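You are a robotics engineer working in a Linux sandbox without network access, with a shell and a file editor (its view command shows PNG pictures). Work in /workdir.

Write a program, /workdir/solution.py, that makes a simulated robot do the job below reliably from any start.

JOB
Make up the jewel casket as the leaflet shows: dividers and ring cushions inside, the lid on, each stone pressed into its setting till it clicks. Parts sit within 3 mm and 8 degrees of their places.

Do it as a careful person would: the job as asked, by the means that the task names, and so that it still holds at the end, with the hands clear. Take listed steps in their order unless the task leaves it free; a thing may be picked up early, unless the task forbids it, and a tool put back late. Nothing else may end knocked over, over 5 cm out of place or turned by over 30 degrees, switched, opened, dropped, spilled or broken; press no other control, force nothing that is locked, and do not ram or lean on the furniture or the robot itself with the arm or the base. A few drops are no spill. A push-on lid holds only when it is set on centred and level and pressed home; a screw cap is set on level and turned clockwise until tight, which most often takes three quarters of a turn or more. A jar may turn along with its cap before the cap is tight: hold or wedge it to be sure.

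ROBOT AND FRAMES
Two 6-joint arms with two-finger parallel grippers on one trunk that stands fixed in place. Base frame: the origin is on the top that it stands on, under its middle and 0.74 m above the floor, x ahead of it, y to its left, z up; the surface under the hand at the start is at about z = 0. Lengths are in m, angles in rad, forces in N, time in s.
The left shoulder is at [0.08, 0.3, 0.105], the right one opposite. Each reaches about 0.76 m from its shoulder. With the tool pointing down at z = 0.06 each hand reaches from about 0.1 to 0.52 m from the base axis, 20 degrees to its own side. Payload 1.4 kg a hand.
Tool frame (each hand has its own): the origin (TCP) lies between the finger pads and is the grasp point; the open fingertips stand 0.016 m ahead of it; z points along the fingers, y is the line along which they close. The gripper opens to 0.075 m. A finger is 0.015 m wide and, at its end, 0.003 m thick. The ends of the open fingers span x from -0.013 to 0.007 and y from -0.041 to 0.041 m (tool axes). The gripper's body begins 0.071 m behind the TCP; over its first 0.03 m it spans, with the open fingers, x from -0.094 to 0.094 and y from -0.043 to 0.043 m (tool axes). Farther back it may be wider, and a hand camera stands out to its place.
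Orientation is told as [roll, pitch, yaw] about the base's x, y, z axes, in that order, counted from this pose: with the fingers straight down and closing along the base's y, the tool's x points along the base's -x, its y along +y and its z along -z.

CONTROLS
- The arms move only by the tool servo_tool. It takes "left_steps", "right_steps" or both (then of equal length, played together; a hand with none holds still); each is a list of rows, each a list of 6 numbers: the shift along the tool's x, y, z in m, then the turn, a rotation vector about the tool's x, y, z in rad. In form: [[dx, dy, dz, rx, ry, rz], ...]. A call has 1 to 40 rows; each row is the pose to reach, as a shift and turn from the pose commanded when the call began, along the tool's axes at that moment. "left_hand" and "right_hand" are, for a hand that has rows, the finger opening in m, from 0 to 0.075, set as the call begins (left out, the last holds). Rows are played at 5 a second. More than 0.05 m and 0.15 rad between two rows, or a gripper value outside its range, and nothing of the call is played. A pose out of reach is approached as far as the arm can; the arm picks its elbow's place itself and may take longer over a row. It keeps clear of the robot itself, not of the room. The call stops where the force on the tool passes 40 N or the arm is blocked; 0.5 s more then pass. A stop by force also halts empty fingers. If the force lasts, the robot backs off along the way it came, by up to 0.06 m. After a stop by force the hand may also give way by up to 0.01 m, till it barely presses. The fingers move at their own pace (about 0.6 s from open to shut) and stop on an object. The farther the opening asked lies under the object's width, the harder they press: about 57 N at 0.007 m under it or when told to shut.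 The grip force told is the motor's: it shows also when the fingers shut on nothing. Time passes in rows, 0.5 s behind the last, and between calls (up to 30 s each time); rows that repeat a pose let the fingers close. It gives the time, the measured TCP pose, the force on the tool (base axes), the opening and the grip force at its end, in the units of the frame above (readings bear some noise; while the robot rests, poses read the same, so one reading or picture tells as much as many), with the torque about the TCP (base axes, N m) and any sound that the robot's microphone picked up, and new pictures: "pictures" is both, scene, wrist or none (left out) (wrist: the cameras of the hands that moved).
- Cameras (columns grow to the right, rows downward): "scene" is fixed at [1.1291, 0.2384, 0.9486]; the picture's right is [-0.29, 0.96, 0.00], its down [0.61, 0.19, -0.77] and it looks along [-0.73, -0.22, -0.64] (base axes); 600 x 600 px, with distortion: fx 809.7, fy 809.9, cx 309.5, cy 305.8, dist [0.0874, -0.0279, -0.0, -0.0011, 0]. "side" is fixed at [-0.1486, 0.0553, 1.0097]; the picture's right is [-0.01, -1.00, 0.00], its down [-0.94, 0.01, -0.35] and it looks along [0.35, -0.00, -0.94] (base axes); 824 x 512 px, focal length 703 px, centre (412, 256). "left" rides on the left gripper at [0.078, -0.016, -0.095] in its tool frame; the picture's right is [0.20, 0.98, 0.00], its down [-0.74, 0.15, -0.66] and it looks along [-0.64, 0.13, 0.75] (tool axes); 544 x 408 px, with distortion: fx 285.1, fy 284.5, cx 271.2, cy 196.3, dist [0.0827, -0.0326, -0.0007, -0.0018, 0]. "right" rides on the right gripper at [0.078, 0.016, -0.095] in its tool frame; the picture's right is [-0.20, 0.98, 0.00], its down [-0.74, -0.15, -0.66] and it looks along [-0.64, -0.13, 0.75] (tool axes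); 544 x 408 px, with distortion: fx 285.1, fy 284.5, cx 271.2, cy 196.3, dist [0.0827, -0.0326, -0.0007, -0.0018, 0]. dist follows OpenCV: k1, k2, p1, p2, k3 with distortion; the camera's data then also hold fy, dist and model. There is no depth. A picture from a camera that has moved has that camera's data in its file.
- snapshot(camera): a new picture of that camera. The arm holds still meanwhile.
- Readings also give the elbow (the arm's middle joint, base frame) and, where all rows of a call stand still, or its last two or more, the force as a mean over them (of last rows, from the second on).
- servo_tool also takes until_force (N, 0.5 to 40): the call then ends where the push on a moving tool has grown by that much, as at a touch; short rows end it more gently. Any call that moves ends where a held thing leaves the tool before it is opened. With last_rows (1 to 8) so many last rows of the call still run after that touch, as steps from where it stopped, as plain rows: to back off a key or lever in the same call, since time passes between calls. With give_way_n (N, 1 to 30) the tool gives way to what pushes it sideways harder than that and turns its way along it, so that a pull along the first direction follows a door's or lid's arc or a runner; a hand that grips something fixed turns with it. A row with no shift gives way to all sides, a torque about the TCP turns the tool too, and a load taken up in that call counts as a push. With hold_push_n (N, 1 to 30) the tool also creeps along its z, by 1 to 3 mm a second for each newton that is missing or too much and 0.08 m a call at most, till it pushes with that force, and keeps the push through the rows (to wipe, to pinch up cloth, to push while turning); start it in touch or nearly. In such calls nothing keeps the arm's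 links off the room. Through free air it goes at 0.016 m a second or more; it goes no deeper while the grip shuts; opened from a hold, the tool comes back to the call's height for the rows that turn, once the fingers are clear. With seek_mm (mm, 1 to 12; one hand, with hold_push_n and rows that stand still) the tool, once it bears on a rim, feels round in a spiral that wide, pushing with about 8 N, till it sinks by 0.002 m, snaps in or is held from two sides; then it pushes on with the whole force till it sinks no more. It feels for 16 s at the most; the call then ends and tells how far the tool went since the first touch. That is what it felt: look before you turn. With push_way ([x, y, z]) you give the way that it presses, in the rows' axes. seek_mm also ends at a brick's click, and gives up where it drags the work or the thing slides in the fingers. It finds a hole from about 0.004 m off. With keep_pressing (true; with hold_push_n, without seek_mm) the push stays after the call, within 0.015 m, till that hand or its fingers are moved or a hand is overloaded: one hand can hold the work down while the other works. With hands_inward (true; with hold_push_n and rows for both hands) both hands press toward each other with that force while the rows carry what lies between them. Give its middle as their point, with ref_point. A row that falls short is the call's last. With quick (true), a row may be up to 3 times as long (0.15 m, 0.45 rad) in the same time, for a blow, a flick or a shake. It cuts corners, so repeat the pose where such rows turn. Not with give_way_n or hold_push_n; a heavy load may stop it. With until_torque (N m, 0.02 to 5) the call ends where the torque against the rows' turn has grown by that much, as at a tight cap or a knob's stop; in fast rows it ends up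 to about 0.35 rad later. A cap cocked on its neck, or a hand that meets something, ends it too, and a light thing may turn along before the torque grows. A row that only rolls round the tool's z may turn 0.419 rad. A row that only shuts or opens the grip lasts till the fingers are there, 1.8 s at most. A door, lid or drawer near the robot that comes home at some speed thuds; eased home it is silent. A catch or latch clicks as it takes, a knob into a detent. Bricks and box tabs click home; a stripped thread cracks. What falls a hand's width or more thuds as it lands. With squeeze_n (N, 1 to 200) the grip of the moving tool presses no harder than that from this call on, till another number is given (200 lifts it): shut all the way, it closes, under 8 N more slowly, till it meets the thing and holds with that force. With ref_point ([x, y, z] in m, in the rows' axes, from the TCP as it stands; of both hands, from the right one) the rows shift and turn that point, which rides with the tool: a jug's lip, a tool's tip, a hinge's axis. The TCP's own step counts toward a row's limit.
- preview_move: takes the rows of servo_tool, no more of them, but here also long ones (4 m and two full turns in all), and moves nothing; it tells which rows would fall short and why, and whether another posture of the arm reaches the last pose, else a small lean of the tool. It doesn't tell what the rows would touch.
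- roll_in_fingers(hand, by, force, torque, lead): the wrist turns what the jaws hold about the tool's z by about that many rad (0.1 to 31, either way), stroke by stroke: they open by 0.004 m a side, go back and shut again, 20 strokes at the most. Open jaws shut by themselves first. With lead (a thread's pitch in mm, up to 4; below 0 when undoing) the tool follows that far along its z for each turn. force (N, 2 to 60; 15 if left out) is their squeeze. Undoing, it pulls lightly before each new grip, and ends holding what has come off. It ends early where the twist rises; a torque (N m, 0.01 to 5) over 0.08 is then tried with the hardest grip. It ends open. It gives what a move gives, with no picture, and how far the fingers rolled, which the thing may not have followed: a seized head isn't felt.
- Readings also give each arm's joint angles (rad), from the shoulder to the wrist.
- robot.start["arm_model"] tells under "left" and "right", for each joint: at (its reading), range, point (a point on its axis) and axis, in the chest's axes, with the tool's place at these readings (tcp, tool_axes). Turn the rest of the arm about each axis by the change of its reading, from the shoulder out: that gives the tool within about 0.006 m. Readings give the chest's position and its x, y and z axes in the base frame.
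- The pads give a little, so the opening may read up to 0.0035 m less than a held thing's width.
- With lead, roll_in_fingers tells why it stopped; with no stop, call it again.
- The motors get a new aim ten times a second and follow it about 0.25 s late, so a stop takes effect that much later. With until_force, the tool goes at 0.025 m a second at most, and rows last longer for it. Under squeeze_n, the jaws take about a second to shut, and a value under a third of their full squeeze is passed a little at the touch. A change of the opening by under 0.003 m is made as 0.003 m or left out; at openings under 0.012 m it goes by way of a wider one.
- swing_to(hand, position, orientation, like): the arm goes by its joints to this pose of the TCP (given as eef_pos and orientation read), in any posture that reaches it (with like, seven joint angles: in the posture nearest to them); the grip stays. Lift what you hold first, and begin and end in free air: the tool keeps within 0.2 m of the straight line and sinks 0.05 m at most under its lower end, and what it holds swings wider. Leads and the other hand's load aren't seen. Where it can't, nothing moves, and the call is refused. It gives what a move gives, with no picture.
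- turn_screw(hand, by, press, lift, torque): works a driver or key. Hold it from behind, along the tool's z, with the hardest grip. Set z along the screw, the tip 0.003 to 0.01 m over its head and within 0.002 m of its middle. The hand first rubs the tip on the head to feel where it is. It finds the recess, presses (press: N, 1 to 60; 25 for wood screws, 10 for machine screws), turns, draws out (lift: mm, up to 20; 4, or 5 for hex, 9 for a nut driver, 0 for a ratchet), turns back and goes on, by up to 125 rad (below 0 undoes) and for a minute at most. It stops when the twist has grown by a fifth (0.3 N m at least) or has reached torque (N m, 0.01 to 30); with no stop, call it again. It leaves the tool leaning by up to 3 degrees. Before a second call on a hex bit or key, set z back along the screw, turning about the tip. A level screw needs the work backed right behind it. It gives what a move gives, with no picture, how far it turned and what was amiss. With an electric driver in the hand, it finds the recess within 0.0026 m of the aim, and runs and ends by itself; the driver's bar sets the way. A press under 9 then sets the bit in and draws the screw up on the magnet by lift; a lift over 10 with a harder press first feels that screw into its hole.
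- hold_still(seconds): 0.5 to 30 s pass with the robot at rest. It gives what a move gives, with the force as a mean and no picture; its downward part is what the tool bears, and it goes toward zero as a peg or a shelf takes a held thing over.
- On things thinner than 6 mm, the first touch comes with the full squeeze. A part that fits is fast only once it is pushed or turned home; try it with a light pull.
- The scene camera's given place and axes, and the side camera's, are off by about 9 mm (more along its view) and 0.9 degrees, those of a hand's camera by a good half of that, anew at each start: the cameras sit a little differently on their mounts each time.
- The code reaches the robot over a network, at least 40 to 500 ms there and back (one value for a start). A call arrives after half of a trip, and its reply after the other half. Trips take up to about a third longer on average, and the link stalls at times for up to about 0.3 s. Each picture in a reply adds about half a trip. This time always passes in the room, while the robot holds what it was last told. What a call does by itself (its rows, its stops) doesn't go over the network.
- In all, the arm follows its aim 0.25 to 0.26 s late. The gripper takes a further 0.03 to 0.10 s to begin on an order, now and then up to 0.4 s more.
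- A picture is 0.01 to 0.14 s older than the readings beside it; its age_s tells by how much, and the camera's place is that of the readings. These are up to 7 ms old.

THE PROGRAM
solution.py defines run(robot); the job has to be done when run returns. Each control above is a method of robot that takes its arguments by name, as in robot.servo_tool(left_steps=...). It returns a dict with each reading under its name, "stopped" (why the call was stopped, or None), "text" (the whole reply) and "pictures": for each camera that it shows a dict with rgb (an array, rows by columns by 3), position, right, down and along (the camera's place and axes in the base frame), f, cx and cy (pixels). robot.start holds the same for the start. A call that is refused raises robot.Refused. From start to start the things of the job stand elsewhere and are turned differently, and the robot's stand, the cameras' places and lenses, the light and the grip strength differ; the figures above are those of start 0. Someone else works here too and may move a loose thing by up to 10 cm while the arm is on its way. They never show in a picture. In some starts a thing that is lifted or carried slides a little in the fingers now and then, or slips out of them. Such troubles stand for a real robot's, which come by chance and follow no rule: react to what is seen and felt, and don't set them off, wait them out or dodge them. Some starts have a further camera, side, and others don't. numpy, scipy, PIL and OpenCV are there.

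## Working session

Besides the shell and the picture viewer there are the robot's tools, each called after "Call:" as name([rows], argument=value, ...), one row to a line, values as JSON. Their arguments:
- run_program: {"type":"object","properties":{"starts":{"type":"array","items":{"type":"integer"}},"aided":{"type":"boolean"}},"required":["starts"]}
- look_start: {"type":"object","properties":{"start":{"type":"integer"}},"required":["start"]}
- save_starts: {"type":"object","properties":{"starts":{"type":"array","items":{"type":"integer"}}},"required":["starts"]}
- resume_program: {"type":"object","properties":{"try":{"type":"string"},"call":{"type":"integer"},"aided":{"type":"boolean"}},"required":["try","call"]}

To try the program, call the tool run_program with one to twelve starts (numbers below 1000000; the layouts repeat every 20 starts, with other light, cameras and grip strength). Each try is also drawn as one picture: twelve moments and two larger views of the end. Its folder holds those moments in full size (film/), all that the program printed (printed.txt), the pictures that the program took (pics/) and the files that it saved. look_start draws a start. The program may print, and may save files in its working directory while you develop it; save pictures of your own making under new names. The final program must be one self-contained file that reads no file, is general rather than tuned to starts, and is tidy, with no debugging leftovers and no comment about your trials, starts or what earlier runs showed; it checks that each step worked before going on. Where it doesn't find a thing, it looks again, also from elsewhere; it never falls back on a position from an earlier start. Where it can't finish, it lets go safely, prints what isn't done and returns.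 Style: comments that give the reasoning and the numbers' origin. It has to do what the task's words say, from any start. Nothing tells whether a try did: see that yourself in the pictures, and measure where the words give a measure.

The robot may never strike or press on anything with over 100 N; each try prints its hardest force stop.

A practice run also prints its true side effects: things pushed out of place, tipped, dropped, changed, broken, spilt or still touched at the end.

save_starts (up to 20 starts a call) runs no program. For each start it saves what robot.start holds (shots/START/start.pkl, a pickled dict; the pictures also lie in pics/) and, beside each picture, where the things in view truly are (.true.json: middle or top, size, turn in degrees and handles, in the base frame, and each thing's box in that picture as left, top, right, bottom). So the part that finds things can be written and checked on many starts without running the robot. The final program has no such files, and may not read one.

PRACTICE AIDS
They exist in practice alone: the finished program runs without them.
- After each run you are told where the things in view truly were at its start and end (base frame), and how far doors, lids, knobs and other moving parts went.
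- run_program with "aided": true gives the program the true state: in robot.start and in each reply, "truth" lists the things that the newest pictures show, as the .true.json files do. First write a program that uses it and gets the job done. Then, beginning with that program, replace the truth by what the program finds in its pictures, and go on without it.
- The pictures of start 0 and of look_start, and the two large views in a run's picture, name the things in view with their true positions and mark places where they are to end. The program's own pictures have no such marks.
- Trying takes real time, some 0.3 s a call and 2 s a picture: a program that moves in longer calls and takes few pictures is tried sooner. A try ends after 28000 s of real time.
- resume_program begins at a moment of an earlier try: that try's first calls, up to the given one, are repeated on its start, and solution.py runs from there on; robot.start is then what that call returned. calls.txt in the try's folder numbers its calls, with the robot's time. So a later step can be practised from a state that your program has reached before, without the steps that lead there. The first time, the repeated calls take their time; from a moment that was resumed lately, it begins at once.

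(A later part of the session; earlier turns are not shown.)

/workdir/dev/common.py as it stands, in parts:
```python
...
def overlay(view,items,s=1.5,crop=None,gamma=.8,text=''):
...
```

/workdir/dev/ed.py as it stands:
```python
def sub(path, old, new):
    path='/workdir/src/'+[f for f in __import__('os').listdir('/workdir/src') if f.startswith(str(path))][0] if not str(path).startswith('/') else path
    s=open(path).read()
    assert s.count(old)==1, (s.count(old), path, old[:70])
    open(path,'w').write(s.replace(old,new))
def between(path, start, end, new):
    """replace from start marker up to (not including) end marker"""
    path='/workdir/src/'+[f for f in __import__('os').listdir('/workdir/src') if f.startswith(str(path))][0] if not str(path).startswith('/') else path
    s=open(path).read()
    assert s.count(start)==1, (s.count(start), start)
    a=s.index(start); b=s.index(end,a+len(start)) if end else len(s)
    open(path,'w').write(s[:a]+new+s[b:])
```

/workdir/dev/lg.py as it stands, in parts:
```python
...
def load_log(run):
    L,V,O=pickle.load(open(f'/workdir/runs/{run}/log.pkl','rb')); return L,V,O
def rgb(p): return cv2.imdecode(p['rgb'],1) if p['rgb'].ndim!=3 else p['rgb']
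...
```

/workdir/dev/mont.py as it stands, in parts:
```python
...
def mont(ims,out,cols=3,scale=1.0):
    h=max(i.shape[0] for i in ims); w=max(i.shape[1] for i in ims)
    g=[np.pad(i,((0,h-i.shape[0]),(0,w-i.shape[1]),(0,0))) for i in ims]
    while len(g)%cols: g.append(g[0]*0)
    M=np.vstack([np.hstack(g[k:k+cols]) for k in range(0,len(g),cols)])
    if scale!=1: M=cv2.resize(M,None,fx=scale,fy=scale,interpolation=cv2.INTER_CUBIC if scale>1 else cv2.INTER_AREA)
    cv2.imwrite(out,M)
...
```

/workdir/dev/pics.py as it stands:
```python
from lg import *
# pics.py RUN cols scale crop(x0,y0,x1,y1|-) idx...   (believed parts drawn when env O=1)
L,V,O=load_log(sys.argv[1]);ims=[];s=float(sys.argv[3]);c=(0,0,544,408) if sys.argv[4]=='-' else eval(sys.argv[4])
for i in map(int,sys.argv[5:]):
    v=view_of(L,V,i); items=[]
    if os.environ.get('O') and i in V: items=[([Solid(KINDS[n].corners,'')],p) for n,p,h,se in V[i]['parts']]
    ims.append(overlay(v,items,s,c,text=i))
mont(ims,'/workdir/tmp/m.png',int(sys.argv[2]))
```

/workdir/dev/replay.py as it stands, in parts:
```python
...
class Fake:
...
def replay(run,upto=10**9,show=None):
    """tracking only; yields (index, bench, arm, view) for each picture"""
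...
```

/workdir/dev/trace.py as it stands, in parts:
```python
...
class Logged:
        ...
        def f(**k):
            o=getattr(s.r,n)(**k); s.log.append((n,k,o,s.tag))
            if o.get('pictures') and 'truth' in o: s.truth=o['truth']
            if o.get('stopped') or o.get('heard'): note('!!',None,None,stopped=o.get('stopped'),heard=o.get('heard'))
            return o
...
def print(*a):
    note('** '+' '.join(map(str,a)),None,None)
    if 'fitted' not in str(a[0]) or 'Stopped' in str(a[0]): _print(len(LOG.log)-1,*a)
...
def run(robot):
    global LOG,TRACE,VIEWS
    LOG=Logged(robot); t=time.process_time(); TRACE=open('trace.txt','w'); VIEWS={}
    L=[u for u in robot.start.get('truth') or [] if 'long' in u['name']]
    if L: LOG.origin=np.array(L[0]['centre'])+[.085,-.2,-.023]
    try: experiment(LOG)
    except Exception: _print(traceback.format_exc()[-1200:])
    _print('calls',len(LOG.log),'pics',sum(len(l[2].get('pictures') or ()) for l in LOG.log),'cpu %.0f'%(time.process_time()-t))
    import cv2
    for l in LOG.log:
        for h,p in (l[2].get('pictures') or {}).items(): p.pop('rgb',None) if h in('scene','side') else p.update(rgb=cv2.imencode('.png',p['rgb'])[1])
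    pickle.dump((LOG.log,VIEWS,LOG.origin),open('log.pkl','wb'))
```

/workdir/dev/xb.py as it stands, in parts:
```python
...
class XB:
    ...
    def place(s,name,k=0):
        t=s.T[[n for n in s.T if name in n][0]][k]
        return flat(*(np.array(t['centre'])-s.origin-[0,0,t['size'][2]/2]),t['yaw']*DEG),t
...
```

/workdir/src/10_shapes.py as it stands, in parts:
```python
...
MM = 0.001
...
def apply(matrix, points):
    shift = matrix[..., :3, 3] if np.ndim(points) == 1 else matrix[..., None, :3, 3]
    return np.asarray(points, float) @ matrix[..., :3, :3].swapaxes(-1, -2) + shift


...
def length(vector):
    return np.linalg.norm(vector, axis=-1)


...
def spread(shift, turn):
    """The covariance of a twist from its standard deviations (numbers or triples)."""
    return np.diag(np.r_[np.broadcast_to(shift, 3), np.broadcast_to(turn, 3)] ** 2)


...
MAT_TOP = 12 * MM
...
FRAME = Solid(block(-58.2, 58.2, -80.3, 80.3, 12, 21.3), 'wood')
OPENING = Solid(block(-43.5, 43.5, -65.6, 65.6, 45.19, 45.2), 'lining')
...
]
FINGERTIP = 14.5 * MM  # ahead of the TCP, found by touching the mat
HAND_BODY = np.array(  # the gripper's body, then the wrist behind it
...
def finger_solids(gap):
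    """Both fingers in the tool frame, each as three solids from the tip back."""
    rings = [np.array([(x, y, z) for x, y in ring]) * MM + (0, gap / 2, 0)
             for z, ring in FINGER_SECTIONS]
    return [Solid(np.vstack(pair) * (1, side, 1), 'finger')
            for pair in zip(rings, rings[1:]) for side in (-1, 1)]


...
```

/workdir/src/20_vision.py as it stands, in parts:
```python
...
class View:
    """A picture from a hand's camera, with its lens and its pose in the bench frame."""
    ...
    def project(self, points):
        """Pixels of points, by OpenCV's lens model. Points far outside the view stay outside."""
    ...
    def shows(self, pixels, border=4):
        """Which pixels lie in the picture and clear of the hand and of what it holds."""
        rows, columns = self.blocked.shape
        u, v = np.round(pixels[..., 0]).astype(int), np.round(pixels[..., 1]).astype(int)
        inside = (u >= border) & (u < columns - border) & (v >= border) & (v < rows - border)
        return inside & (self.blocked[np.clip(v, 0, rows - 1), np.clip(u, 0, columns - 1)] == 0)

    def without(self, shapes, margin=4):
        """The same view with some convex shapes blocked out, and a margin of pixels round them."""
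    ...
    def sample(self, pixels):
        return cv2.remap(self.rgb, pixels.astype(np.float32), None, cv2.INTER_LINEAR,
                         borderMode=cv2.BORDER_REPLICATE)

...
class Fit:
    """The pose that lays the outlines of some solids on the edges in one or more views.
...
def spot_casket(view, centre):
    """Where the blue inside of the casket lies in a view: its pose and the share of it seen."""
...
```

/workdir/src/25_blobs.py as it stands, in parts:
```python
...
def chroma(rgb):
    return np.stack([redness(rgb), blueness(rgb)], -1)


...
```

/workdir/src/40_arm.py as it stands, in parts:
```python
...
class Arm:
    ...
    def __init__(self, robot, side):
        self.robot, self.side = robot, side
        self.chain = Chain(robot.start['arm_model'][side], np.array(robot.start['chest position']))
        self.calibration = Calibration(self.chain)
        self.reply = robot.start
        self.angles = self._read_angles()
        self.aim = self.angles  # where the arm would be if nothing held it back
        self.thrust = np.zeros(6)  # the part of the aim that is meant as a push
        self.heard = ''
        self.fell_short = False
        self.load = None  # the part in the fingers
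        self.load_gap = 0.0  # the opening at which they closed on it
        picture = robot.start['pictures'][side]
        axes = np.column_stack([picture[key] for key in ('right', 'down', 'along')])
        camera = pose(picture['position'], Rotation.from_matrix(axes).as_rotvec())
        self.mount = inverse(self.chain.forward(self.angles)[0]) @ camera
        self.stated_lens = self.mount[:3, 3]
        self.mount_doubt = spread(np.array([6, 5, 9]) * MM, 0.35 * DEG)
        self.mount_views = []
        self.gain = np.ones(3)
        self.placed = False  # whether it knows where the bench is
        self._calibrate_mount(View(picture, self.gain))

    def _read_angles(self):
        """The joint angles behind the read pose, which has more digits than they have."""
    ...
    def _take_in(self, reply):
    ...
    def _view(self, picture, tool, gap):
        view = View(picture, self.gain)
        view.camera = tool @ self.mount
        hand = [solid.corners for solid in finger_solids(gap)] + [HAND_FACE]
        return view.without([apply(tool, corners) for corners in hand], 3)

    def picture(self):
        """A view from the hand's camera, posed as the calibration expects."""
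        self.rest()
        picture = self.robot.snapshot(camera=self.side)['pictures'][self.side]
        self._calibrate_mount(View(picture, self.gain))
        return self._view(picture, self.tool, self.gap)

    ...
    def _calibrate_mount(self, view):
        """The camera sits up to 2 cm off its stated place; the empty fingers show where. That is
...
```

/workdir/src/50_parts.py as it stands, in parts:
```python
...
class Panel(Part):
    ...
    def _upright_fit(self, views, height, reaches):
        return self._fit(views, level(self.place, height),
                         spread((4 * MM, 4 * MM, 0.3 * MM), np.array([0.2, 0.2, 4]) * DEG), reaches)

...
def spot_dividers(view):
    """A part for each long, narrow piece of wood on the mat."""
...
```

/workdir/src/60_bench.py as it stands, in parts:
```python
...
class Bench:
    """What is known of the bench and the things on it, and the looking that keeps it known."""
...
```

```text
truly, at the end (base frame, m): long divider middle [0.23, 0.202, 0.023], turned -90.0 degrees; short divider middle [0.325, 0.137, 0.023], turned 0.0 degrees; short divider middle [0.325, 0.192, 0.023], turned 0.0 degrees; ring cushion middle [0.287, 0.299, 0.022], turned 76.0 degrees; ring cushion middle [0.377, 0.3, 0.022], turned -102.0 degrees; casket lid middle [0.377, -0.173, 0.027], turned -90.0 degrees; round turquoise stone middle [0.149, 0.218, 0.007], turned 20.0 degrees; round turquoise stone middle [0.163, -0.253, 0.007], turned -24.0 degrees; round turquoise stone middle [0.39, 0.046, 0.019], turned 7.0 degrees; round turquoise stone middle [0.393, -0.323, 0.007], turned 61.0 degrees; oval carnelian stone middle [0.178, -0.091, 0.007], turned -61.0 degrees; oval carnelian stone middle [0.343, -0.331, 0.007], turned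 52.0 degrees; square lapis stone middle [0.28, -0.123, 0.019], turned -90.0 degrees; square lapis stone middle [0.412, -0.272, 0.019], turned -129.0 degrees; round amethyst stone middle [0.326, -0.294, 0.019], turned -108.0 degrees; casket body middle [0.315, 0.002, 0.029], turned -90.0 degrees
missing [] extra []
Traceback (most recent call last):
  File "solution.py", line 2375, in run
    try: experiment(LOG)
         ~~~~~~~~~~^^^^^
  File "solution.py", line 2399, in experiment
    pr=P.prospects(part); arm=min(B.arms,key=lambda arm:length(arm.foot-part.middle)); views=[]
  File "solution.py", line 1921, in prospects
    scores = self._rate_puts(arm, part, holds, [grips[k].width for k in fine])[1]
             ~~~~~~~~~~~~~~~^^^^^^^^^^^^^^^^^^^^^^^^^^^^^^^^^^^^^^^^^^^^^^^^^^
  File "solution.py", line 1895, in _rate_puts
    goals = np.array([bench.seat_pose(kind, seat) for seat in seats])[:, None] @ kind.turns
                      ~~~~~~~~~~~~~~~^^^^^^^^^^^^
  File "solution.py", line 1583, in seat_pose
    return (self.lid.place if kind in STONES else self.casket) @ kind.seats[seat]
            ^^^^^^^^^^^^^^
AttributeError: 'NoneType' object has no attribute 'place'

calls 38 pics 14 cpu 7

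start 27: the program ran to its end; ended at 85 s after 44 calls; force stops 0; side effects: none; picture: runs/016_start27/film.png
truly, at the start (base frame, m): long divider middle [0.23, 0.002, 0.023], turned -90.0 degrees; short divider middle [0.325, -0.063, 0.023], turned 0.0 degrees; short divider middle [0.325, -0.008, 0.023], turned 0.0 degrees; ring cushion middle [0.176, 0.091, 0.018], turned 71.0 degrees; ring cushion middle [0.415, 0.139, 0.014], turned 151.0 degrees; casket lid middle [0.331, -0.373, 0.027], turned -135.0 degrees; round turquoise stone middle [0.197, -0.424, 0.019], turned -22.0 degrees; round turquoise stone middle [0.218, -0.202, 0.019], turned -174.0 degrees; round turquoise stone middle [0.373, -0.48, 0.019], turned -130.0 degrees; round turquoise stone middle [0.365, -0.544, 0.007], turned -2.0 degrees; oval carnelian stone middle [0.165, -0.197, 0.007], turned -100.0 degrees; oval carnelian stone middle [0.437, -0.533, 0.007], turned 90.0 degrees; square lapis stone middle [0.369, -0.032, 0.019], turned 96.0 degrees; square lapis stone middle [0.265, -0.526, 0.007], turned 50.0 degrees; round amethyst stone middle [0.336, -0.48, 0.019], turned -113.0 degrees; casket body middle [0.315, -0.198, 0.029], turned -90.0 degrees
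truly, at the end (base frame, m): long divider middle [0.23, 0.002, 0.023], turned -90.0 degrees; short divider middle [0.325, -0.063, 0.023], turned 0.0 degrees; short divider middle [0.325, -0.008, 0.023], turned 0.0 degrees; ring cushion middle [0.176, 0.091, 0.018], turned 71.0 degrees; ring cushion middle [0.415, 0.139, 0.014], turned 151.0 degrees; casket lid middle [0.331, -0.373, 0.027], turned -135.0 degrees; round turquoise stone middle [0.197, -0.424, 0.019], turned -22.0 degrees; round turquoise stone middle [0.218, -0.202, 0.019], turned -174.0 degrees; round turquoise stone middle [0.373, -0.48, 0.019], turned -130.0 degrees; round turquoise stone middle [0.365, -0.544, 0.007], turned -2.0 degrees; oval carnelian stone middle [0.165, -0.197, 0.007], turned -100.0 degrees; oval carnelian stone middle [0.437, -0.533, 0.007], turned 90.0 degrees; square lapis stone middle [0.369, -0.032, 0.019], turned 96.0 degrees; square lapis stone middle [0.265, -0.526, 0.007], turned 50.0 degrees; round amethyst stone middle [0.336, -0.48, 0.019], turned -113.0 degrees; casket body middle [0.315, -0.198, 0.029], turned -90.0 degrees
missing [] extra []
Traceback (most recent call last):
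  File "solution.py", line 2375, in run
    try: experiment(LOG)
         ~~~~~~~~~~^^^^^
  File "solution.py", line 2399, in experiment
    pr=P.prospects(part); arm=min(B.arms,key=lambda arm:length(arm.foot-part.middle)); views=[]
  File "solution.py", line 1921, in prospects
    scores = self._rate_puts(arm, part, holds, [grips[k].width for k in fine])[1]
             ~~~~~~~~~~~~~~~^^^^^^^^^^^^^^^^^^^^^^^^^^^^^^^^^^^^^^^^^^^^^^^^^^
  File "solution.py", line 1895, in _rate_puts
    goals = np.array([bench.seat_pose(kind, seat) for seat in seats])[:, None] @ kind.turns
                      ~~~~~~~~~~~~~~~^^^^^^^^^^^^
  File "solution.py", line 1583, in seat_pose
    return (self.lid.place if kind in STONES else self.casket) @ kind.seats[seat]
            ^^^^^^^^^^^^^^
AttributeError: 'NoneType' object has no attribute 'place'

calls 45 pics 16 cpu 5

start 30: the program ran to its end; ended at 81 s after 38 calls; force stops 0; side effects: none; picture: runs/016_start30/film.png
truly, at the start (base frame, m): long divider middle [0.23, 0.102, 0.023], turned -90.0 degrees; short divider middle [0.325, 0.037, 0.023], turned 0.0 degrees; short divider middle [0.325, 0.092, 0.023], turned 0.0 degrees; ring cushion middle [0.372, 0.206, 0.022], turned 174.0 degrees; ring cushion middle [0.452, 0.149, 0.018], turned -12.0 degrees; casket lid middle [0.377, -0.273, 0.027], turned -90.0 degrees; round turquoise stone middle [0.228, 0.001, 0.019], turned 140.0 degrees; round turquoise stone middle [0.147, -0.268, 0.007], turned 180.0 degrees; round turquoise stone middle [0.287, -0.427, 0.007], turned -132.0 degrees; round turquoise stone middle [0.329, -0.447, 0.007], turned 180.0 degrees; oval carnelian stone middle [0.168, -0.185, 0.007], turned 48.0 degrees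; oval carnelian stone middle [0.41, -0.434, 0.007], turned -143.0 degrees; square lapis stone middle [0.389, 0.011, 0.019], turned 85.0 degrees; square lapis stone middle [0.284, -0.194, 0.019], turned -135.0 degrees; round amethyst stone middle [0.468, -0.388, 0.008], turned 161.0 degrees; casket body middle [0.315, -0.098, 0.029], turned -90.0 degrees
truly, at the end (base frame, m): long divider middle [0.23, 0.102, 0.023], turned -90.0 degrees; short divider middle [0.325, 0.037, 0.023], turned 0.0 degrees; short divider middle [0.325, 0.092, 0.023], turned 0.0 degrees; ring cushion middle [0.372, 0.206, 0.022], turned 174.0 degrees; ring cushion middle [0.452, 0.149, 0.018], turned -12.0 degrees; casket lid middle [0.377, -0.273, 0.027], turned -90.0 degrees; round turquoise stone middle [0.228, 0.001, 0.019], turned 140.0 degrees; round turquoise stone middle [0.147, -0.268, 0.007], turned 180.0 degrees; round turquoise stone middle [0.287, -0.427, 0.007], turned -132.0 degrees; round turquoise stone middle [0.329, -0.447, 0.007], turned 180.0 degrees; oval carnelian stone middle [0.168, -0.185, 0.007], turned 48.0 degrees; oval carnelian stone middle [0.41, -0.434, 0.007], turned -143.0 degrees; square lapis stone middle [0.389, 0.011, 0.019], turned 85.0 degrees; square lapis stone middle [0.284, -0.194, 0.019], turned -135.0 degrees; round amethyst stone middle [0.468, -0.388, 0.008], turned 161.0 degrees; casket body middle [0.315, -0.098, 0.029], turned -90.0 degrees
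missing [] extra []
Traceback (most recent call last):
  File "solution.py", line 2375, in run
    try: experiment(LOG)
         ~~~~~~~~~~^^^^^
  File "solution.py", line 2399, in experiment
    pr=P.prospects(part); arm=min(B.arms,key=lambda arm:length(arm.foot-part.middle)); views=[]
  File "solution.py", line 1921, in prospects
    scores = self._rate_puts(arm, part, holds, [grips[k].width for k in fine])[1]
             ~~~~~~~~~~~~~~~^^^^^^^^^^^^^^^^^^^^^^^^^^^^^^^^^^^^^^^^^^^^^^^^^^
  File "solution.py", line 1895, in _rate_puts
    goals = np.array([bench.seat_pose(kind, seat) for seat in seats])[:, None] @ kind.turns
                      ~~~~~~~~~~~~~~~^^^^^^^^^^^^
  File "solution.py", line 1583, in seat_pose
    return (self.lid.place if kind in STONES else self.casket) @ kind.seats[seat]
            ^^^^^^^^^^^^^^
AttributeError: 'NoneType' object has no attribute 'place'

calls 39 pics 14 cpu 6

start 31: the program ran to its end; ended at 87 s after 41 calls; force stops 0; side effects: none; picture: runs/016_start31/film.png
truly, at the start (base frame, m): long divider middle [0.23, 0.002, 0.023], turned -90.0 degrees; short divider middle [0.325, -0.063, 0.023], turned 0.0 degrees; short divider middle [0.325, -0.008, 0.023], turned 0.0 degrees; ring cushion middle [0.2, 0.111, 0.022], turned -91.0 degrees; ring cushion middle [0.402, 0.104, 0.022], turned -32.0 degrees; casket lid middle [0.38, -0.36, 0.027], turned 85.0 degrees; round turquoise stone middle [0.236, -0.373, 0.019], turned -41.0 degrees; round turquoise stone middle [0.181, -0.209, 0.007], turned -13.0 degrees; round turquoise stone middle [0.398, -0.524, 0.007], turned 120.0 degrees; round turquoise stone middle [0.231, -0.505, 0.019], turned -17.0 degrees; oval carnelian stone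 middle [0.177, -0.133, 0.007], turned -90.0 degrees; oval carnelian stone middle [0.301, -0.433, 0.019], turned -14.0 degrees; square lapis stone middle [0.262, -0.432, 0.019], turned 162.0 degrees; square lapis stone middle [0.301, -0.32, 0.019], turned -89.0 degrees; round amethyst stone middle [0.42, -0.47, 0.019], turned 53.0 degrees
truly, at the end (base frame, m): long divider middle [0.23, 0.002, 0.023], turned -90.0 degrees; short divider middle [0.325, -0.063, 0.023], turned 0.0 degrees; short divider middle [0.325, -0.008, 0.023], turned 0.0 degrees; ring cushion middle [0.2, 0.111, 0.022], turned -91.0 degrees; casket lid middle [0.38, -0.36, 0.027], turned 85.0 degrees; round turquoise stone middle [0.236, -0.373, 0.019], turned -41.0 degrees; round turquoise stone middle [0.181, -0.209, 0.007], turned -13.0 degrees; round turquoise stone middle [0.398, -0.524, 0.007], turned 120.0 degrees; round turquoise stone middle [0.231, -0.505, 0.019], turned -17.0 degrees; oval carnelian stone middle [0.177, -0.133, 0.007], turned -90.0 degrees; oval carnelian stone middle [0.301, -0.433, 0.019], turned -14.0 degrees; square lapis stone middle [0.262, -0.432, 0.019], turned 162.0 degrees; square lapis stone middle [0.301, -0.32, 0.019], turned -89.0 degrees; round amethyst stone middle [0.42, -0.47, 0.019], turned 53.0 degrees; casket leaflet middle [0.561, -0.268, 0.133], turned -91.0 degrees; casket body middle [0.315, -0.198, 0.029], turned -90.0 degrees
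missing [] extra []
Traceback (most recent call last):
  File "solution.py", line 2375, in run
    try: experiment(LOG)
         ~~~~~~~~~~^^^^^
  File "solution.py", line 2399, in experiment
    pr=P.prospects(part); arm=min(B.arms,key=lambda arm:length(arm.foot-part.middle)); views=[]
  File "solution.py", line 1921, in prospects
    scores = self._rate_puts(arm, part, holds, [grips[k].width for k in fine])[1]
             ~~~~~~~~~~~~~~~^^^^^^^^^^^^^^^^^^^^^^^^^^^^^^^^^^^^^^^^^^^^^^^^^^
  File "solution.py", line 1895, in _rate_puts
    goals = np.array([bench.seat_pose(kind, seat) for seat in seats])[:, None] @ kind.turns
                      ~~~~~~~~~~~~~~~^^^^^^^^^^^^
  File "solution.py", line 1583, in seat_pose
    return (self.lid.place if kind in STONES else self.casket) @ kind.seats[seat]
            ^^^^^^^^^^^^^^
AttributeError: 'NoneType' object has no attribute 'place'

calls 42 pics 15 cpu 5

start 32: the program ran to its end; ended at 100 s after 52 calls; force stops 0; side effects: none; picture: runs/016_start32/film.png
truly, at the start (base frame, m): long divider middle [0.23, 0.202, 0.023], turned -90.0 degrees; short divider middle [0.325, 0.137, 0.023], turned 0.0 degrees; short divider middle [0.325, 0.192, 0.023], turned 0.0 degrees; ring cushion middle [0.411, 0.336, 0.016], turned 56.0 degrees; ring cushion middle [0.302, 0.284, 0.022], turned -46.0 degrees; casket lid middle [0.377, -0.173, 0.027], turned -90.0 degrees; round turquoise stone middle [0.144, -0.224, 0.007], turned -4.0 degrees; round turquoise stone middle [0.158, -0.141, 0.007], turned -16.0 degrees; round turquoise stone middle [0.379, -0.285, 0.019], turned -91.0 degrees; oval carnelian stone middle [0.16, -0.003, 0.007], turned -66.0 degrees; oval carnelian stone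 middle [0.39, -0.318, 0.012], turned 93.0 degrees; square lapis stone middle [0.308, -0.189, 0.019], turned 41.0 degrees; casket body middle [0.315, 0.002, 0.029], turned -90.0 degrees; casket board middle [0.315, 0.002, 0.011], turned -90.0 degrees; casket leaflet middle [0.574, -0.006, 0.133], turned -88.0 degrees; nail brush middle [0.462, 0.7, 0.177], turned -90.0 degrees
truly, at the end (base frame, m): long divider middle [0.23, 0.202, 0.023], turned -90.0 degrees; short divider middle [0.325, 0.137, 0.023], turned 0.0 degrees; short divider middle [0.325, 0.192, 0.023], turned 0.0 degrees; ring cushion middle [0.411, 0.336, 0.016], turned 56.0 degrees; ring cushion middle [0.302, 0.284, 0.022], turned -46.0 degrees; casket lid middle [0.377, -0.173, 0.027], turned -90.0 degrees; round turquoise stone middle [0.144, -0.224, 0.007], turned -4.0 degrees; round turquoise stone middle [0.158, -0.141, 0.007], turned -16.0 degrees; round turquoise stone middle [0.379, -0.285, 0.019], turned -91.0 degrees; oval carnelian stone middle [0.16, -0.003, 0.007], turned -66.0 degrees; oval carnelian stone middle [0.39, -0.318, 0.012], turned 93.0 degrees; square lapis stone middle [0.217, -0.336, 0.007], turned -176.0 degrees; square lapis stone middle [0.308, -0.189, 0.019], turned 41.0 degrees; round amethyst stone middle [0.285, -0.334, 0.007], turned 90.0 degrees; casket body middle [0.315, 0.002, 0.029], turned -90.0 degrees; casket board middle [0.315, 0.002, 0.011], turned -90.0 degrees
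truly, parts that move: lamp button slides from 0 (shut) to 4 (open) mm: -0 at the start, -0 to -0 on the way, -0 at the end
missing [] extra []
Traceback (most recent call last):
  File "solution.py", line 2375, in run
    try: experiment(LOG)
         ~~~~~~~~~~^^^^^
  File "solution.py", line 2399, in experiment
    pr=P.prospects(part); arm=min(B.arms,key=lambda arm:length(arm.foot-part.middle)); views=[]
  File "solution.py", line 1921, in prospects
    scores = self._rate_puts(arm, part, holds, [grips[k].width for k in fine])[1]
             ~~~~~~~~~~~~~~~^^^^^^^^^^^^^^^^^^^^^^^^^^^^^^^^^^^^^^^^^^^^^^^^^^
  File "solution.py", line 1895, in _rate_puts
    goals = np.array([bench.seat_pose(kind, seat) for seat in seats])[:, None] @ kind.turns
                      ~~~~~~~~~~~~~~~^^^^^^^^^^^^
  File "solution.py", line 1583, in seat_pose
    return (self.lid.place if kind in STONES else self.casket) @ kind.seats[seat]
            ^^^^^^^^^^^^^^
AttributeError: 'NoneType' object has no attribute 'place'

calls 53 pics 17 cpu 9

start 35: the program ran to its end; ended at 65 s after 36 calls; force stops 0; side effects: none; picture: runs/016_start35/film.png
truly, at the start (base frame, m): long divider middle [0.23, 0.202, 0.023], turned -90.0 degrees; short divider middle [0.325, 0.137, 0.023], turned 0.0 degrees; short divider middle [0.325, 0.192, 0.023], turned 0.0 degrees; ring cushion middle [0.264, 0.33, 0.016], turned 12.0 degrees; ring cushion middle [0.41, 0.321, 0.018], turned -171.0 degrees; casket lid middle [0.377, -0.173, 0.027], turned -90.0 degrees; round turquoise stone middle [0.175, -0.102, 0.007], turned 17.0 degrees; round turquoise stone middle [0.164, -0.23, 0.007], turned -30.0 degrees; round turquoise stone middle [0.208, -0.284, 0.019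], turned 27.0 degrees; round turquoise stone middle [0.405, -0.306, 0.019], turned -134.0 degrees; oval carnelian stone middle [0.15, -0.085, 0.007], turned 120.0 degrees; oval carnelian stone middle [0.358, -0.34, 0.007], turned -28.0 degrees; square lapis stone middle [0.314, -0.298, 0.019], turned -5.0 degrees; square lapis stone middle [0.208, -0.333, 0.007], turned 51.0 degrees; round amethyst stone middle [0.261, -0.175, 0.019], turned -87.0 degrees; casket body middle [0.315, 0.002, 0.029], turned -90.0 degrees
truly, at the end (base frame, m): long divider middle [0.23, 0.202, 0.023], turned -90.0 degrees; short divider middle [0.325, 0.137, 0.023], turned 0.0 degrees; short divider middle [0.325, 0.192, 0.023], turned 0.0 degrees; ring cushion middle [0.264, 0.33, 0.016], turned 12.0 degrees; ring cushion middle [0.41, 0.321, 0.018], turned -171.0 degrees; casket lid middle [0.377, -0.173, 0.027], turned -90.0 degrees; round turquoise stone middle [0.175, -0.102, 0.007], turned 17.0 degrees; round turquoise stone middle [0.164, -0.23, 0.007], turned -30.0 degrees; round turquoise stone middle [0.208, -0.284, 0.019], turned 27.0 degrees; round turquoise stone middle [0.405, -0.306, 0.019], turned -134.0 degrees; oval carnelian stone middle [0.15, -0.085, 0.007], turned 120.0 degrees; oval carnelian stone middle [0.358, -0.34, 0.007], turned -28.0 degrees; square lapis stone middle [0.314, -0.298, 0.019], turned -5.0 degrees; square lapis stone middle [0.208, -0.333, 0.007], turned 51.0 degrees; round amethyst stone middle [0.261, -0.175, 0.019], turned -87.0 degrees; casket body middle [0.315, 0.002, 0.029], turned -90.0 degrees
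missing [] extra []
Traceback (most recent call last):
  File "solution.py", line 2375, in run
    try: experiment(LOG)
         ~~~~~~~~~~^^^^^
  File "solution.py", line 2399, in experiment
    pr=P.prospects(part); arm=min(B.arms,key=lambda arm:length(arm.foot-part.middle)); views=[]
  File "solution.py", line 1921, in prospects
    scores = self._rate_puts(arm, part, holds, [grips[k].width for k in fine])[1]
             ~~~~~~~~~~~~~~~^^^^^^^^^^^^^^^^^^^^^^^^^^^^^^^^^^^^^^^^^^^^^^^^^^
  File "solution.py", line 1895, in _rate_puts
    goals = np.array([bench.seat_pose(kind, seat) for seat in seats])[:, None] @ kind.turns
                      ~~~~~~~~~~~~~~~^^^^^^^^^^^^
  File "solution.py", line 1583, in seat_pose
    return (self.lid.place if kind in STONES else self.casket) @ kind.seats[seat]
            ^^^^^^^^^^^^^^
AttributeError: 'NoneType' object has no attribute 'place'

calls 37 pics 14 cpu 6

start 38: the program ran to its end; ended at 62 s after 34 calls; force stops 0; side effects: none; picture: runs/016_start38/film.png
truly, at the start (base frame, m): long divider middle [0.23, 0.202, 0.023], turned -90.0 degrees; short divider middle [0.325, 0.137, 0.023], turned 0.0 degrees; short divider middle [0.325, 0.192, 0.023], turned 0.0 degrees; ring cushion middle [0.387, 0.336, 0.016], turned 132.0 degrees; ring cushion middle [0.3, 0.277, 0.022], turned -54.0 degrees; casket lid middle [0.377, -0.173, 0.027], turned -90.0 degrees; round turquoise stone middle [0.221, 0.031, 0.019], turned 86.0 degrees; round turquoise stone middle [0.197, -0.185, 0.019], turned 178.0 degrees; round turquoise stone middle [0.284, -0.213, 0.019], turned 170.0 degrees; round turquoise stone middle [0.411, -0.325, 0.007], turned 155.0 degrees; oval carnelian stone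 middle [0.179, 0.01, 0.007], turned -94.0 degrees; oval carnelian stone middle [0.269, -0.264, 0.019], turned 11.0 degrees; square lapis stone middle [0.26, -0.102, 0.019], turned 77.0 degrees; square lapis stone middle [0.359, -0.265, 0.019], turned 149.0 degrees; round amethyst stone middle [0.338, -0.331, 0.007], turned 26.0 degrees; casket body middle [0.315, 0.002, 0.029], turned -90.0 degrees
truly, at the end (base frame, m): long divider middle [0.23, 0.202, 0.023], turned -90.0 degrees; short divider middle [0.325, 0.137, 0.023], turned 0.0 degrees; short divider middle [0.325, 0.192, 0.023], turned 0.0 degrees; ring cushion middle [0.387, 0.336, 0.016], turned 132.0 degrees; ring cushion middle [0.3, 0.277, 0.022], turned -54.0 degrees; casket lid middle [0.377, -0.173, 0.027], turned -90.0 degrees; round turquoise stone middle [0.221, 0.031, 0.019], turned 86.0 degrees; round turquoise stone middle [0.197, -0.185, 0.019], turned 178.0 degrees; round turquoise stone middle [0.284, -0.213, 0.019], turned 170.0 degrees; round turquoise stone middle [0.411, -0.325, 0.007], turned 155.0 degrees; oval carnelian stone middle [0.179, 0.01, 0.007], turned -94.0 degrees; oval carnelian stone middle [0.269, -0.264, 0.019], turned 11.0 degrees; square lapis stone middle [0.26, -0.102, 0.019], turned 77.0 degrees; square lapis stone middle [0.359, -0.265, 0.019], turned 149.0 degrees; round amethyst stone middle [0.338, -0.331, 0.007], turned 26.0 degrees; casket body middle [0.315, 0.002, 0.029], turned -90.0 degrees
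missing [] extra []
Traceback (most recent call last):
  File "solution.py", line 2375, in run
    try: experiment(LOG)
         ~~~~~~~~~~^^^^^
  File "solution.py", line 2399, in experiment
    pr=P.prospects(part); arm=min(B.arms,key=lambda arm:length(arm.foot-part.middle)); views=[]
  File "solution.py", line 1921, in prospects
    scores = self._rate_puts(arm, part, holds, [grips[k].width for k in fine])[1]
             ~~~~~~~~~~~~~~~^^^^^^^^^^^^^^^^^^^^^^^^^^^^^^^^^^^^^^^^^^^^^^^^^^
  File "solution.py", line 1895, in _rate_puts
    goals = np.array([bench.seat_pose(kind, seat) for seat in seats])[:, None] @ kind.turns
                      ~~~~~~~~~~~~~~~^^^^^^^^^^^^
  File "solution.py", line 1583, in seat_pose
    return (self.lid.place if kind in STONES else self.casket) @ kind.seats[seat]
            ^^^^^^^^^^^^^^
AttributeError: 'NoneType' object has no attribute 'place'

calls 35 pics 14 cpu 5

start 39: the program ran to its end; ended at 73 s after 37 calls; force stops 0; side effects: none; picture: runs/016_start39/film.png
truly, at the start (base frame, m): long divider middle [0.18, 0.252, 0.023], turned -90.0 degrees; short divider middle [0.275, 0.187, 0.023], turned 0.0 degrees; short divider middle [0.275, 0.242, 0.023], turned 0.0 degrees; ring cushion middle [0.277, 0.389, 0.01], turned 102.0 degrees; ring cushion middle [0.384, 0.335, 0.022], turned 110.0 degrees; casket lid middle [0.327, -0.123, 0.027], turned -90.0 degrees; round turquoise stone middle [0.154, -0.024, 0.019], turned 75.0 degrees; round turquoise stone middle [0.127, -0.076, 0.007], turned 89.0 degrees; round turquoise stone middle [0.252, -0.275, 0.007], turned 29.0 degrees; round turquoise stone middle [0.27, -0.227, 0.019], turned 26.0 degrees; oval carnelian stone middle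 [0.105, 0.177, 0.007], turned -177.0 degrees; oval carnelian stone middle [0.225, 0.158, 0.019], turned -4.0 degrees; square lapis stone middle [0.259, -0.105, 0.019], turned -177.0 degrees; square lapis stone middle [0.343, -0.282, 0.007], turned 175.0 degrees; round amethyst stone middle [0.309, -0.273, 0.007], turned -13.0 degrees; casket body middle [0.265, 0.052, 0.029], turned -90.0 degrees
truly, at the end (base frame, m): long divider middle [0.18, 0.252, 0.023], turned -90.0 degrees; short divider middle [0.275, 0.187, 0.023], turned 0.0 degrees; short divider middle [0.275, 0.242, 0.023], turned 0.0 degrees; ring cushion middle [0.277, 0.389, 0.01], turned 102.0 degrees; ring cushion middle [0.384, 0.335, 0.022], turned 110.0 degrees; casket lid middle [0.327, -0.123, 0.027], turned -90.0 degrees; round turquoise stone middle [0.154, -0.024, 0.019], turned 75.0 degrees; round turquoise stone middle [0.127, -0.076, 0.007], turned 89.0 degrees; round turquoise stone middle [0.252, -0.275, 0.007], turned 29.0 degrees; round turquoise stone middle [0.27, -0.227, 0.019], turned 26.0 degrees; oval carnelian stone middle [0.105, 0.177, 0.007], turned -177.0 degrees; oval carnelian stone middle [0.225, 0.158, 0.019], turned -4.0 degrees; square lapis stone middle [0.259, -0.105, 0.019], turned -177.0 degrees; square lapis stone middle [0.343, -0.282, 0.007], turned 175.0 degrees; round amethyst stone middle [0.309, -0.273, 0.007], turned -13.0 degrees; casket leaflet middle [0.518, -0.006, 0.133], turned -93.0 degrees
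missing [] extra []
Traceback (most recent call last):
  File "solution.py", line 2375, in run
    try: experiment(LOG)
         ~~~~~~~~~~^^^^^
  File "solution.py", line 2399, in experiment
    pr=P.prospects(part); arm=min(B.arms,key=lambda arm:length(arm.foot-part.middle)); views=[]
  File "solution.py", line 1921, in prospects
    scores = self._rate_puts(arm, part, holds, [grips[k].width for k in fine])[1]
             ~~~~~~~~~~~~~~~^^^^^^^^^^^^^^^^^^^^^^^^^^^^^^^^^^^^^^^^^^^^^^^^^^
  File "solution.py", line 1895, in _rate_puts
    goals = np.array([bench.seat_pose(kind, seat) for seat in seats])[:, None] @ kind.turns
                      ~~~~~~~~~~~~~~~^^^^^^^^^^^^
  File "solution.py", line 1583, in seat_pose
    return (self.lid.place if kind in STONES else self.casket) @ kind.seats[seat]
            ^^^^^^^^^^^^^^
AttributeError: 'NoneType' object has no attribute 'place'

calls 38 pics 14 cpu 6

start 23: the program ran to its end; ended at 99 s after 52 calls; force stops 0; side effects: none; picture: runs/016_start23/film.png
truly, at the start (base frame, m): long divider middle [0.23, 0.152, 0.023], turned -90.0 degrees; short divider middle [0.325, 0.087, 0.023], turned 0.0 degrees; short divider middle [0.325, 0.142, 0.023], turned 0.0 degrees; ring cushion middle [0.439, 0.223, 0.022], turned -42.0 degrees; ring cushion middle [0.271, 0.278, 0.016], turned -174.0 degrees; casket lid middle [0.377, -0.223, 0.027], turned -90.0 degrees; round turquoise stone middle [0.206, -0.039, 0.019], turned 0.0 degrees; round turquoise stone middle [0.227, 0.02, 0.019], turned -95.0 degrees; round turquoise stone middle [0.389, 0.008, 0.019], turned 5.0 degrees; round turquoise stone middle [0.234, -0.357, 0.019], turned -155.0 degrees; oval carnelian stone middle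 [0.157, -0.253, 0.007], turned 166.0 degrees; oval carnelian stone middle [0.314, -0.336, 0.019], turned 61.0 degrees; square lapis stone middle [0.346, -0.322, 0.019], turned 99.0 degrees; square lapis stone middle [0.388, -0.074, 0.019], turned 119.0 degrees; round amethyst stone middle [0.413, -0.334, 0.019], turned -156.0 degrees; casket body middle [0.315, -0.048, 0.029], turned -90.0 degrees
truly, at the end (base frame, m): long divider middle [0.23, 0.152, 0.023], turned -90.0 degrees; short divider middle [0.325, 0.087, 0.023], turned 0.0 degrees; short divider middle [0.325, 0.142, 0.023], turned 0.0 degrees; ring cushion middle [0.439, 0.223, 0.022], turned -42.0 degrees; ring cushion middle [0.271, 0.278, 0.016], turned -174.0 degrees; casket lid middle [0.377, -0.223, 0.027], turned -90.0 degrees; round turquoise stone middle [0.206, -0.039, 0.019], turned 0.0 degrees; round turquoise stone middle [0.227, 0.02, 0.019], turned -95.0 degrees; round turquoise stone middle [0.389, 0.008, 0.019], turned 5.0 degrees; round turquoise stone middle [0.234, -0.357, 0.019], turned -155.0 degrees; oval carnelian stone middle [0.157, -0.253, 0.007], turned 166.0 degrees; oval carnelian stone middle [0.314, -0.336, 0.019], turned 61.0 degrees; square lapis stone middle [0.346, -0.322, 0.019], turned 99.0 degrees; square lapis stone middle [0.388, -0.074, 0.019], turned 119.0 degrees; round amethyst stone middle [0.413, -0.334, 0.019], turned -156.0 degrees; casket body middle [0.315, -0.048, 0.029], turned -90.0 degrees
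missing [] extra []
Traceback (most recent call last):
  File "solution.py", line 2375, in run
    try: experiment(LOG)
         ~~~~~~~~~~^^^^^
  File "solution.py", line 2399, in experiment
    pr=P.prospects(part); arm=min(B.arms,key=lambda arm:length(arm.foot-part.middle)); views=[]
  File "solution.py", line 1921, in prospects
    scores = self._rate_puts(arm, part, holds, [grips[k].width for k in fine])[1]
             ~~~~~~~~~~~~~~~^^^^^^^^^^^^^^^^^^^^^^^^^^^^^^^^^^^^^^^^^^^^^^^^^^
  File "solution.py", line 1895, in _rate_puts
    goals = np.array([bench.seat_pose(kind, seat) for seat in seats])[:, None] @ kind.turns
                      ~~~~~~~~~~~~~~~^^^^^^^^^^^^
  File "solution.py", line 1583, in seat_pose
    return (self.lid.place if kind in STONES else self.casket) @ kind.seats[seat]
            ^^^^^^^^^^^^^^
AttributeError: 'NoneType' object has no attribute 'place'

calls 53 pics 17 cpu 10
```

```bash
cd /workdir
sed -i 's/_print(traceback.format_exc()\[-1200:\])/_print(" | ".join(l.strip() for l in traceback.format_exc().splitlines() if l.startswith("  File") or not l.startswith(" "))[-330:])/' dev/trace.py
cat runs/016_start20/trace.txt | cut -c1-150 | head -20; python3 - <<'E'
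import sys; sys.path.insert(0,'/workdir/dev')
from lg import *
L,V,O=load_log('016_start20')
print([(i,k['camera']) for i,(n,k,o,_) in enumerate(L) if n=='snapshot'])
E
```

```text
   0     mount side=right share=0.9 at=[ 86.0  20.6 -93.5]
   0     mount side=left share=0.94 at=[ 79.2 -15.3 -91.5]
   3     mount side=right share=0.84 at=[ 86.0  20.5 -93.4]
   3     track r d[-3.8 -7.0  4.6] r[ 2.9 -1.6  0.0] at[ 12 -73 172] n=188 share=0.92
   7     mount side=left share=0.95 at=[ 79.3 -15.3 -91.6]
[(3, 'right'), (7, 'left'), (10, 'left'), (13, 'left'), (16, 'left'), (19, 'left'), (22, 'left'), (25, 'left'), (28, 'left'), (31, 'left')]
```

```bash
cd /workdir; python3 dev/pics.py 016_start20 3 0.6 - 3 7 10 13 16 19; cat > tmp/a6.py <<'E'
import sys; sys.path.insert(0,'/workdir/dev')
from replay import *
L,V,O=load_log('016_start20'); R=Fake(L); B=Bench(R); a=B.arms[1]
for i,(n,k,o,_) in enumerate(L):
    R.i=i
    if 'left_steps' in k: a._take_in(o)
    if n=='snapshot' and k['camera']=='left':
        v=a.picture(); place,share=spot_casket(v,(0.3,0)); fit=Fit([v],[OPENING,FRAME],place,spread(.01,.08),(14,10,7,5,3),hidden_on_bench)
        c=v.sample(v.project(apply(place,[[(0,0,.016),(0.02,0.02,.016),(0.09,0,.012),(.05,0,.021)]])))
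        print(i,np.round(place[:2,3],3),round(share,2),round(fit.share,2),np.round(chroma(c),2).tolist())
E
python3 tmp/a6.py
```

```text
7 [0.26  0.027] 0.37 0.72 [[[0.03999999910593033, 0.3799999952316284], [0.03999999910593033, 0.3400000035762787], [0.03999999910593033, -0.17000000178813934], [0.009999999776482582, 0.3100000023841858]]]
10 [0.263 0.018] 0.44 0.64 [[[-0.029999999329447746, 0.4099999964237213], [0.0, 0.38999998569488525], [0.03999999910593033, -0.17000000178813934], [0.10000000149011612, 0.23000000417232513]]]
13 [0.257 0.018] 0.44 0.63 [[[-0.019999999552965164, 0.3700000047683716], [0.019999999552965164, 0.36000001430511475], [0.03999999910593033, -0.17000000178813934], [0.07000000029802322, 0.33000001311302185]]]
16 [0.263 0.015] 0.42 0.63 [[[-0.009999999776482582, 0.41999998688697815], [0.009999999776482582, 0.3799999952316284], [0.03999999910593033, -0.1599999964237213], [0.09000000357627869, 0.1599999964237213]]]
19 [0.266 0.021] 0.45 0.65 [[[-0.019999999552965164, 0.4099999964237213], [0.029999999329447746, 0.41999998688697815], [0.029999999329447746, -0.17000000178813934], [0.12999999523162842, 0.0]]]
22 [0.263 0.018] 0.45 0.66 [[[-0.0, 0.46000000834465027], [0.019999999552965164, 0.4099999964237213], [0.05000000074505806, -0.17000000178813934], [0.10000000149011612, 0.23000000417232513]]]
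25 [0.26  0.018] 0.46 0.61 [[[-0.009999999776482582, 0.4099999964237213], [0.03999999910593033, 0.38999998569488525], [0.03999999910593033, -0.1599999964237213], [0.019999999552965164, 0.30000001192092896]]]
28 [0.26  0.012] 0.46 0.63 [[[0.009999999776482582, 0.4300000071525574], [-0.009999999776482582, 0.4099999964237213], [0.03999999910593033, -0.18000000715255737], [0.019999999552965164, 0.3100000023841858]]]
31 [0.257 0.024] 0.44 0.64 [[[0.009999999776482582, 0.3799999952316284], [0.05000000074505806, 0.3700000047683716], [0.03999999910593033, -0.17000000178813934], [0.07000000029802322, 0.33000001311302185]]]
```

View /workdir/tmp/m.png

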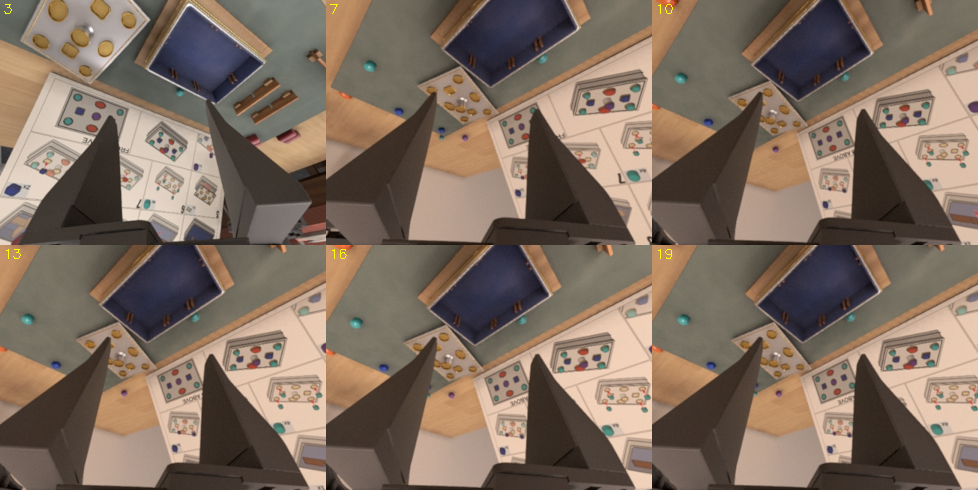

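```bash
cd /workdir; cat > tmp/a7.py <<'E'
import sys; sys.path.insert(0,'/workdir/dev')
from replay import *
rows=[]
for run in sorted(os.path.basename(r) for r in glob.glob('/workdir/runs/01[36]_*')):
    L,V,O=load_log(run); R=Fake(L); B=Bench(R); arms={a.side:a for a in B.arms}
    done=set()
    for i,(n,k,o,_) in enumerate(L[:12]):
        R.i=i
        for h,a in arms.items():
            if h+'_steps' in k: a._take_in(o)
        if n=='snapshot' and k['camera'] not in done:
            a=arms[k['camera']]; done.add(a.side); v=a.picture()
            def fingers(v):
                v2=View(dict(a.robot.start['pictures'][a.side],rgb=v),np.ones(3)); v2.camera=a.mount
                m=v2.without([s.corners for s in finger_solids(.075)[:4]],0).blocked; m=cv2.erode(m,np.ones((5,5),np.uint8))>0
                return np.median(v2.rgb[m],0)
            f0=fingers(a.robot.start['pictures'][a.side]['rgb']); f1=fingers(v.rgb)
            place,share=spot_casket(v,(0.3,0))
            pts=apply(place,np.array([[(x,y,.012) for x in np.r_[-.11:-.065:.005,.065:.11:.005] for y in np.r_[-.1:.1:.01]]]))
            px=v.project(pts); c=v.sample(px)[v.shows(px)]; m=np.median(c,0)
            rows.append(np.r_[chroma(m),chroma(f0)-chroma(m),chroma(f1)-chroma(m),m.mean(),f0.mean(),share])
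rows=np.array(rows); np.set_printoptions(precision=2,suppress=True,linewidth=200)
print('mean',rows.mean(0)); print('std',rows.std(0)); print('min',rows.min(0)); print('max',rows.max(0))
E
python3 tmp/a7.py; tr -s ' ' < runs/016_start24/trace.txt | grep -E "new|lost" | grep -i divid
```

```text
mean [-0.08 -0.08  0.18 -0.03  0.21 -0.07 77.24 32.63  0.79]
std [0.04 0.04 0.02 0.02 0.02 0.01 8.99 4.43 0.15]
min [-0.18 -0.16  0.14 -0.09  0.18 -0.09 59.51 24.33  0.27]
max [ 0.06 -0.02  0.22  0.    0.27 -0.03 97.03 40.67  0.94]
 36 new kind=long divider at=[-84.6 199.8 22.8]
 43 new kind=short divider at=[ 11.0 135.2 23.0]
```

```bash
cd /workdir; cat > tmp/e.py <<'E'
import sys; sys.path.insert(0,'/workdir/dev')
from ed import *
sub(40,"""        self._calibrate_mount(View(picture, self.gain))

    def _read_angles""","""        view = View(picture, self.gain)
        self._calibrate_mount(view)
        # The fingers serve as a grey card until the mat is found.
        view.camera = self.mount
        fingers = view.without([solid.corners for solid in finger_solids(self.gap)[:4]], 0).blocked
        self.gain = FINGER_COLOUR / np.median(view.rgb[cv2.erode(fingers, np.ones((5, 5))) > 0], axis=0)

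    def _read_angles""")
sub(10,"FINGERTIP = 14.5 * MM","FINGER_COLOUR = np.array([35.0, 32.0, 28.5])  # where the mat has the colour above\nFINGERTIP = 14.5 * MM")
E
python3 tmp/e.py; cat > tmp/a8.py <<'E'
import sys; sys.path.insert(0,'/workdir/dev')
from replay import *
ims=[]
for i,B,a,v in replay('016_start24'):
    px=v.project(np.array([[.01,.19,.023],[-.03,.19,.023],[.05,.19,.023]]))
    if v.shows(px).all():
        sp=list(spot_dividers(v))
        r=[]
        for p in sp:
            m=p.middle*1e3; f=p._upright_fit([v],MAT_TOP,(14,10,7,5,3,2,2)); r.append((p.kind.name[:5],m.round()[:2].tolist(),f.count,round(f.share,2),round(f.quality,2)))
        print(i,a.side,round(length(v.eye-[.01,.19,.02])*1e3),r)
        c=px[0].astype(int); ims.append(overlay(v,[],1.5,(max(c[0]-90,0),max(c[1]-70,0),max(c[0]-90,0)+180,max(c[1]-70,0)+140),text=i))
mont(ims[:8],'/workdir/tmp/m.png',4)
E
python3 tmp/a8.py
```

```text
12 left 311 [('long ', [-85.0, 198.0], 60, 0.88, np.float64(0.84)), ('short', [13.0, 135.0], 16, 0.43, np.float64(0.4))]
43 left 332 [('short', [13.0, 135.0], 33, 0.87, np.float64(0.77)), ('short', [13.0, 190.0], 17, 0.52, np.float64(0.49))]
64 left 376 [('short', [15.0, 135.0], 10, 0.91, np.float64(0.84)), ('short', [14.0, 191.0], 2, 0.4, np.float64(0.4))]
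```

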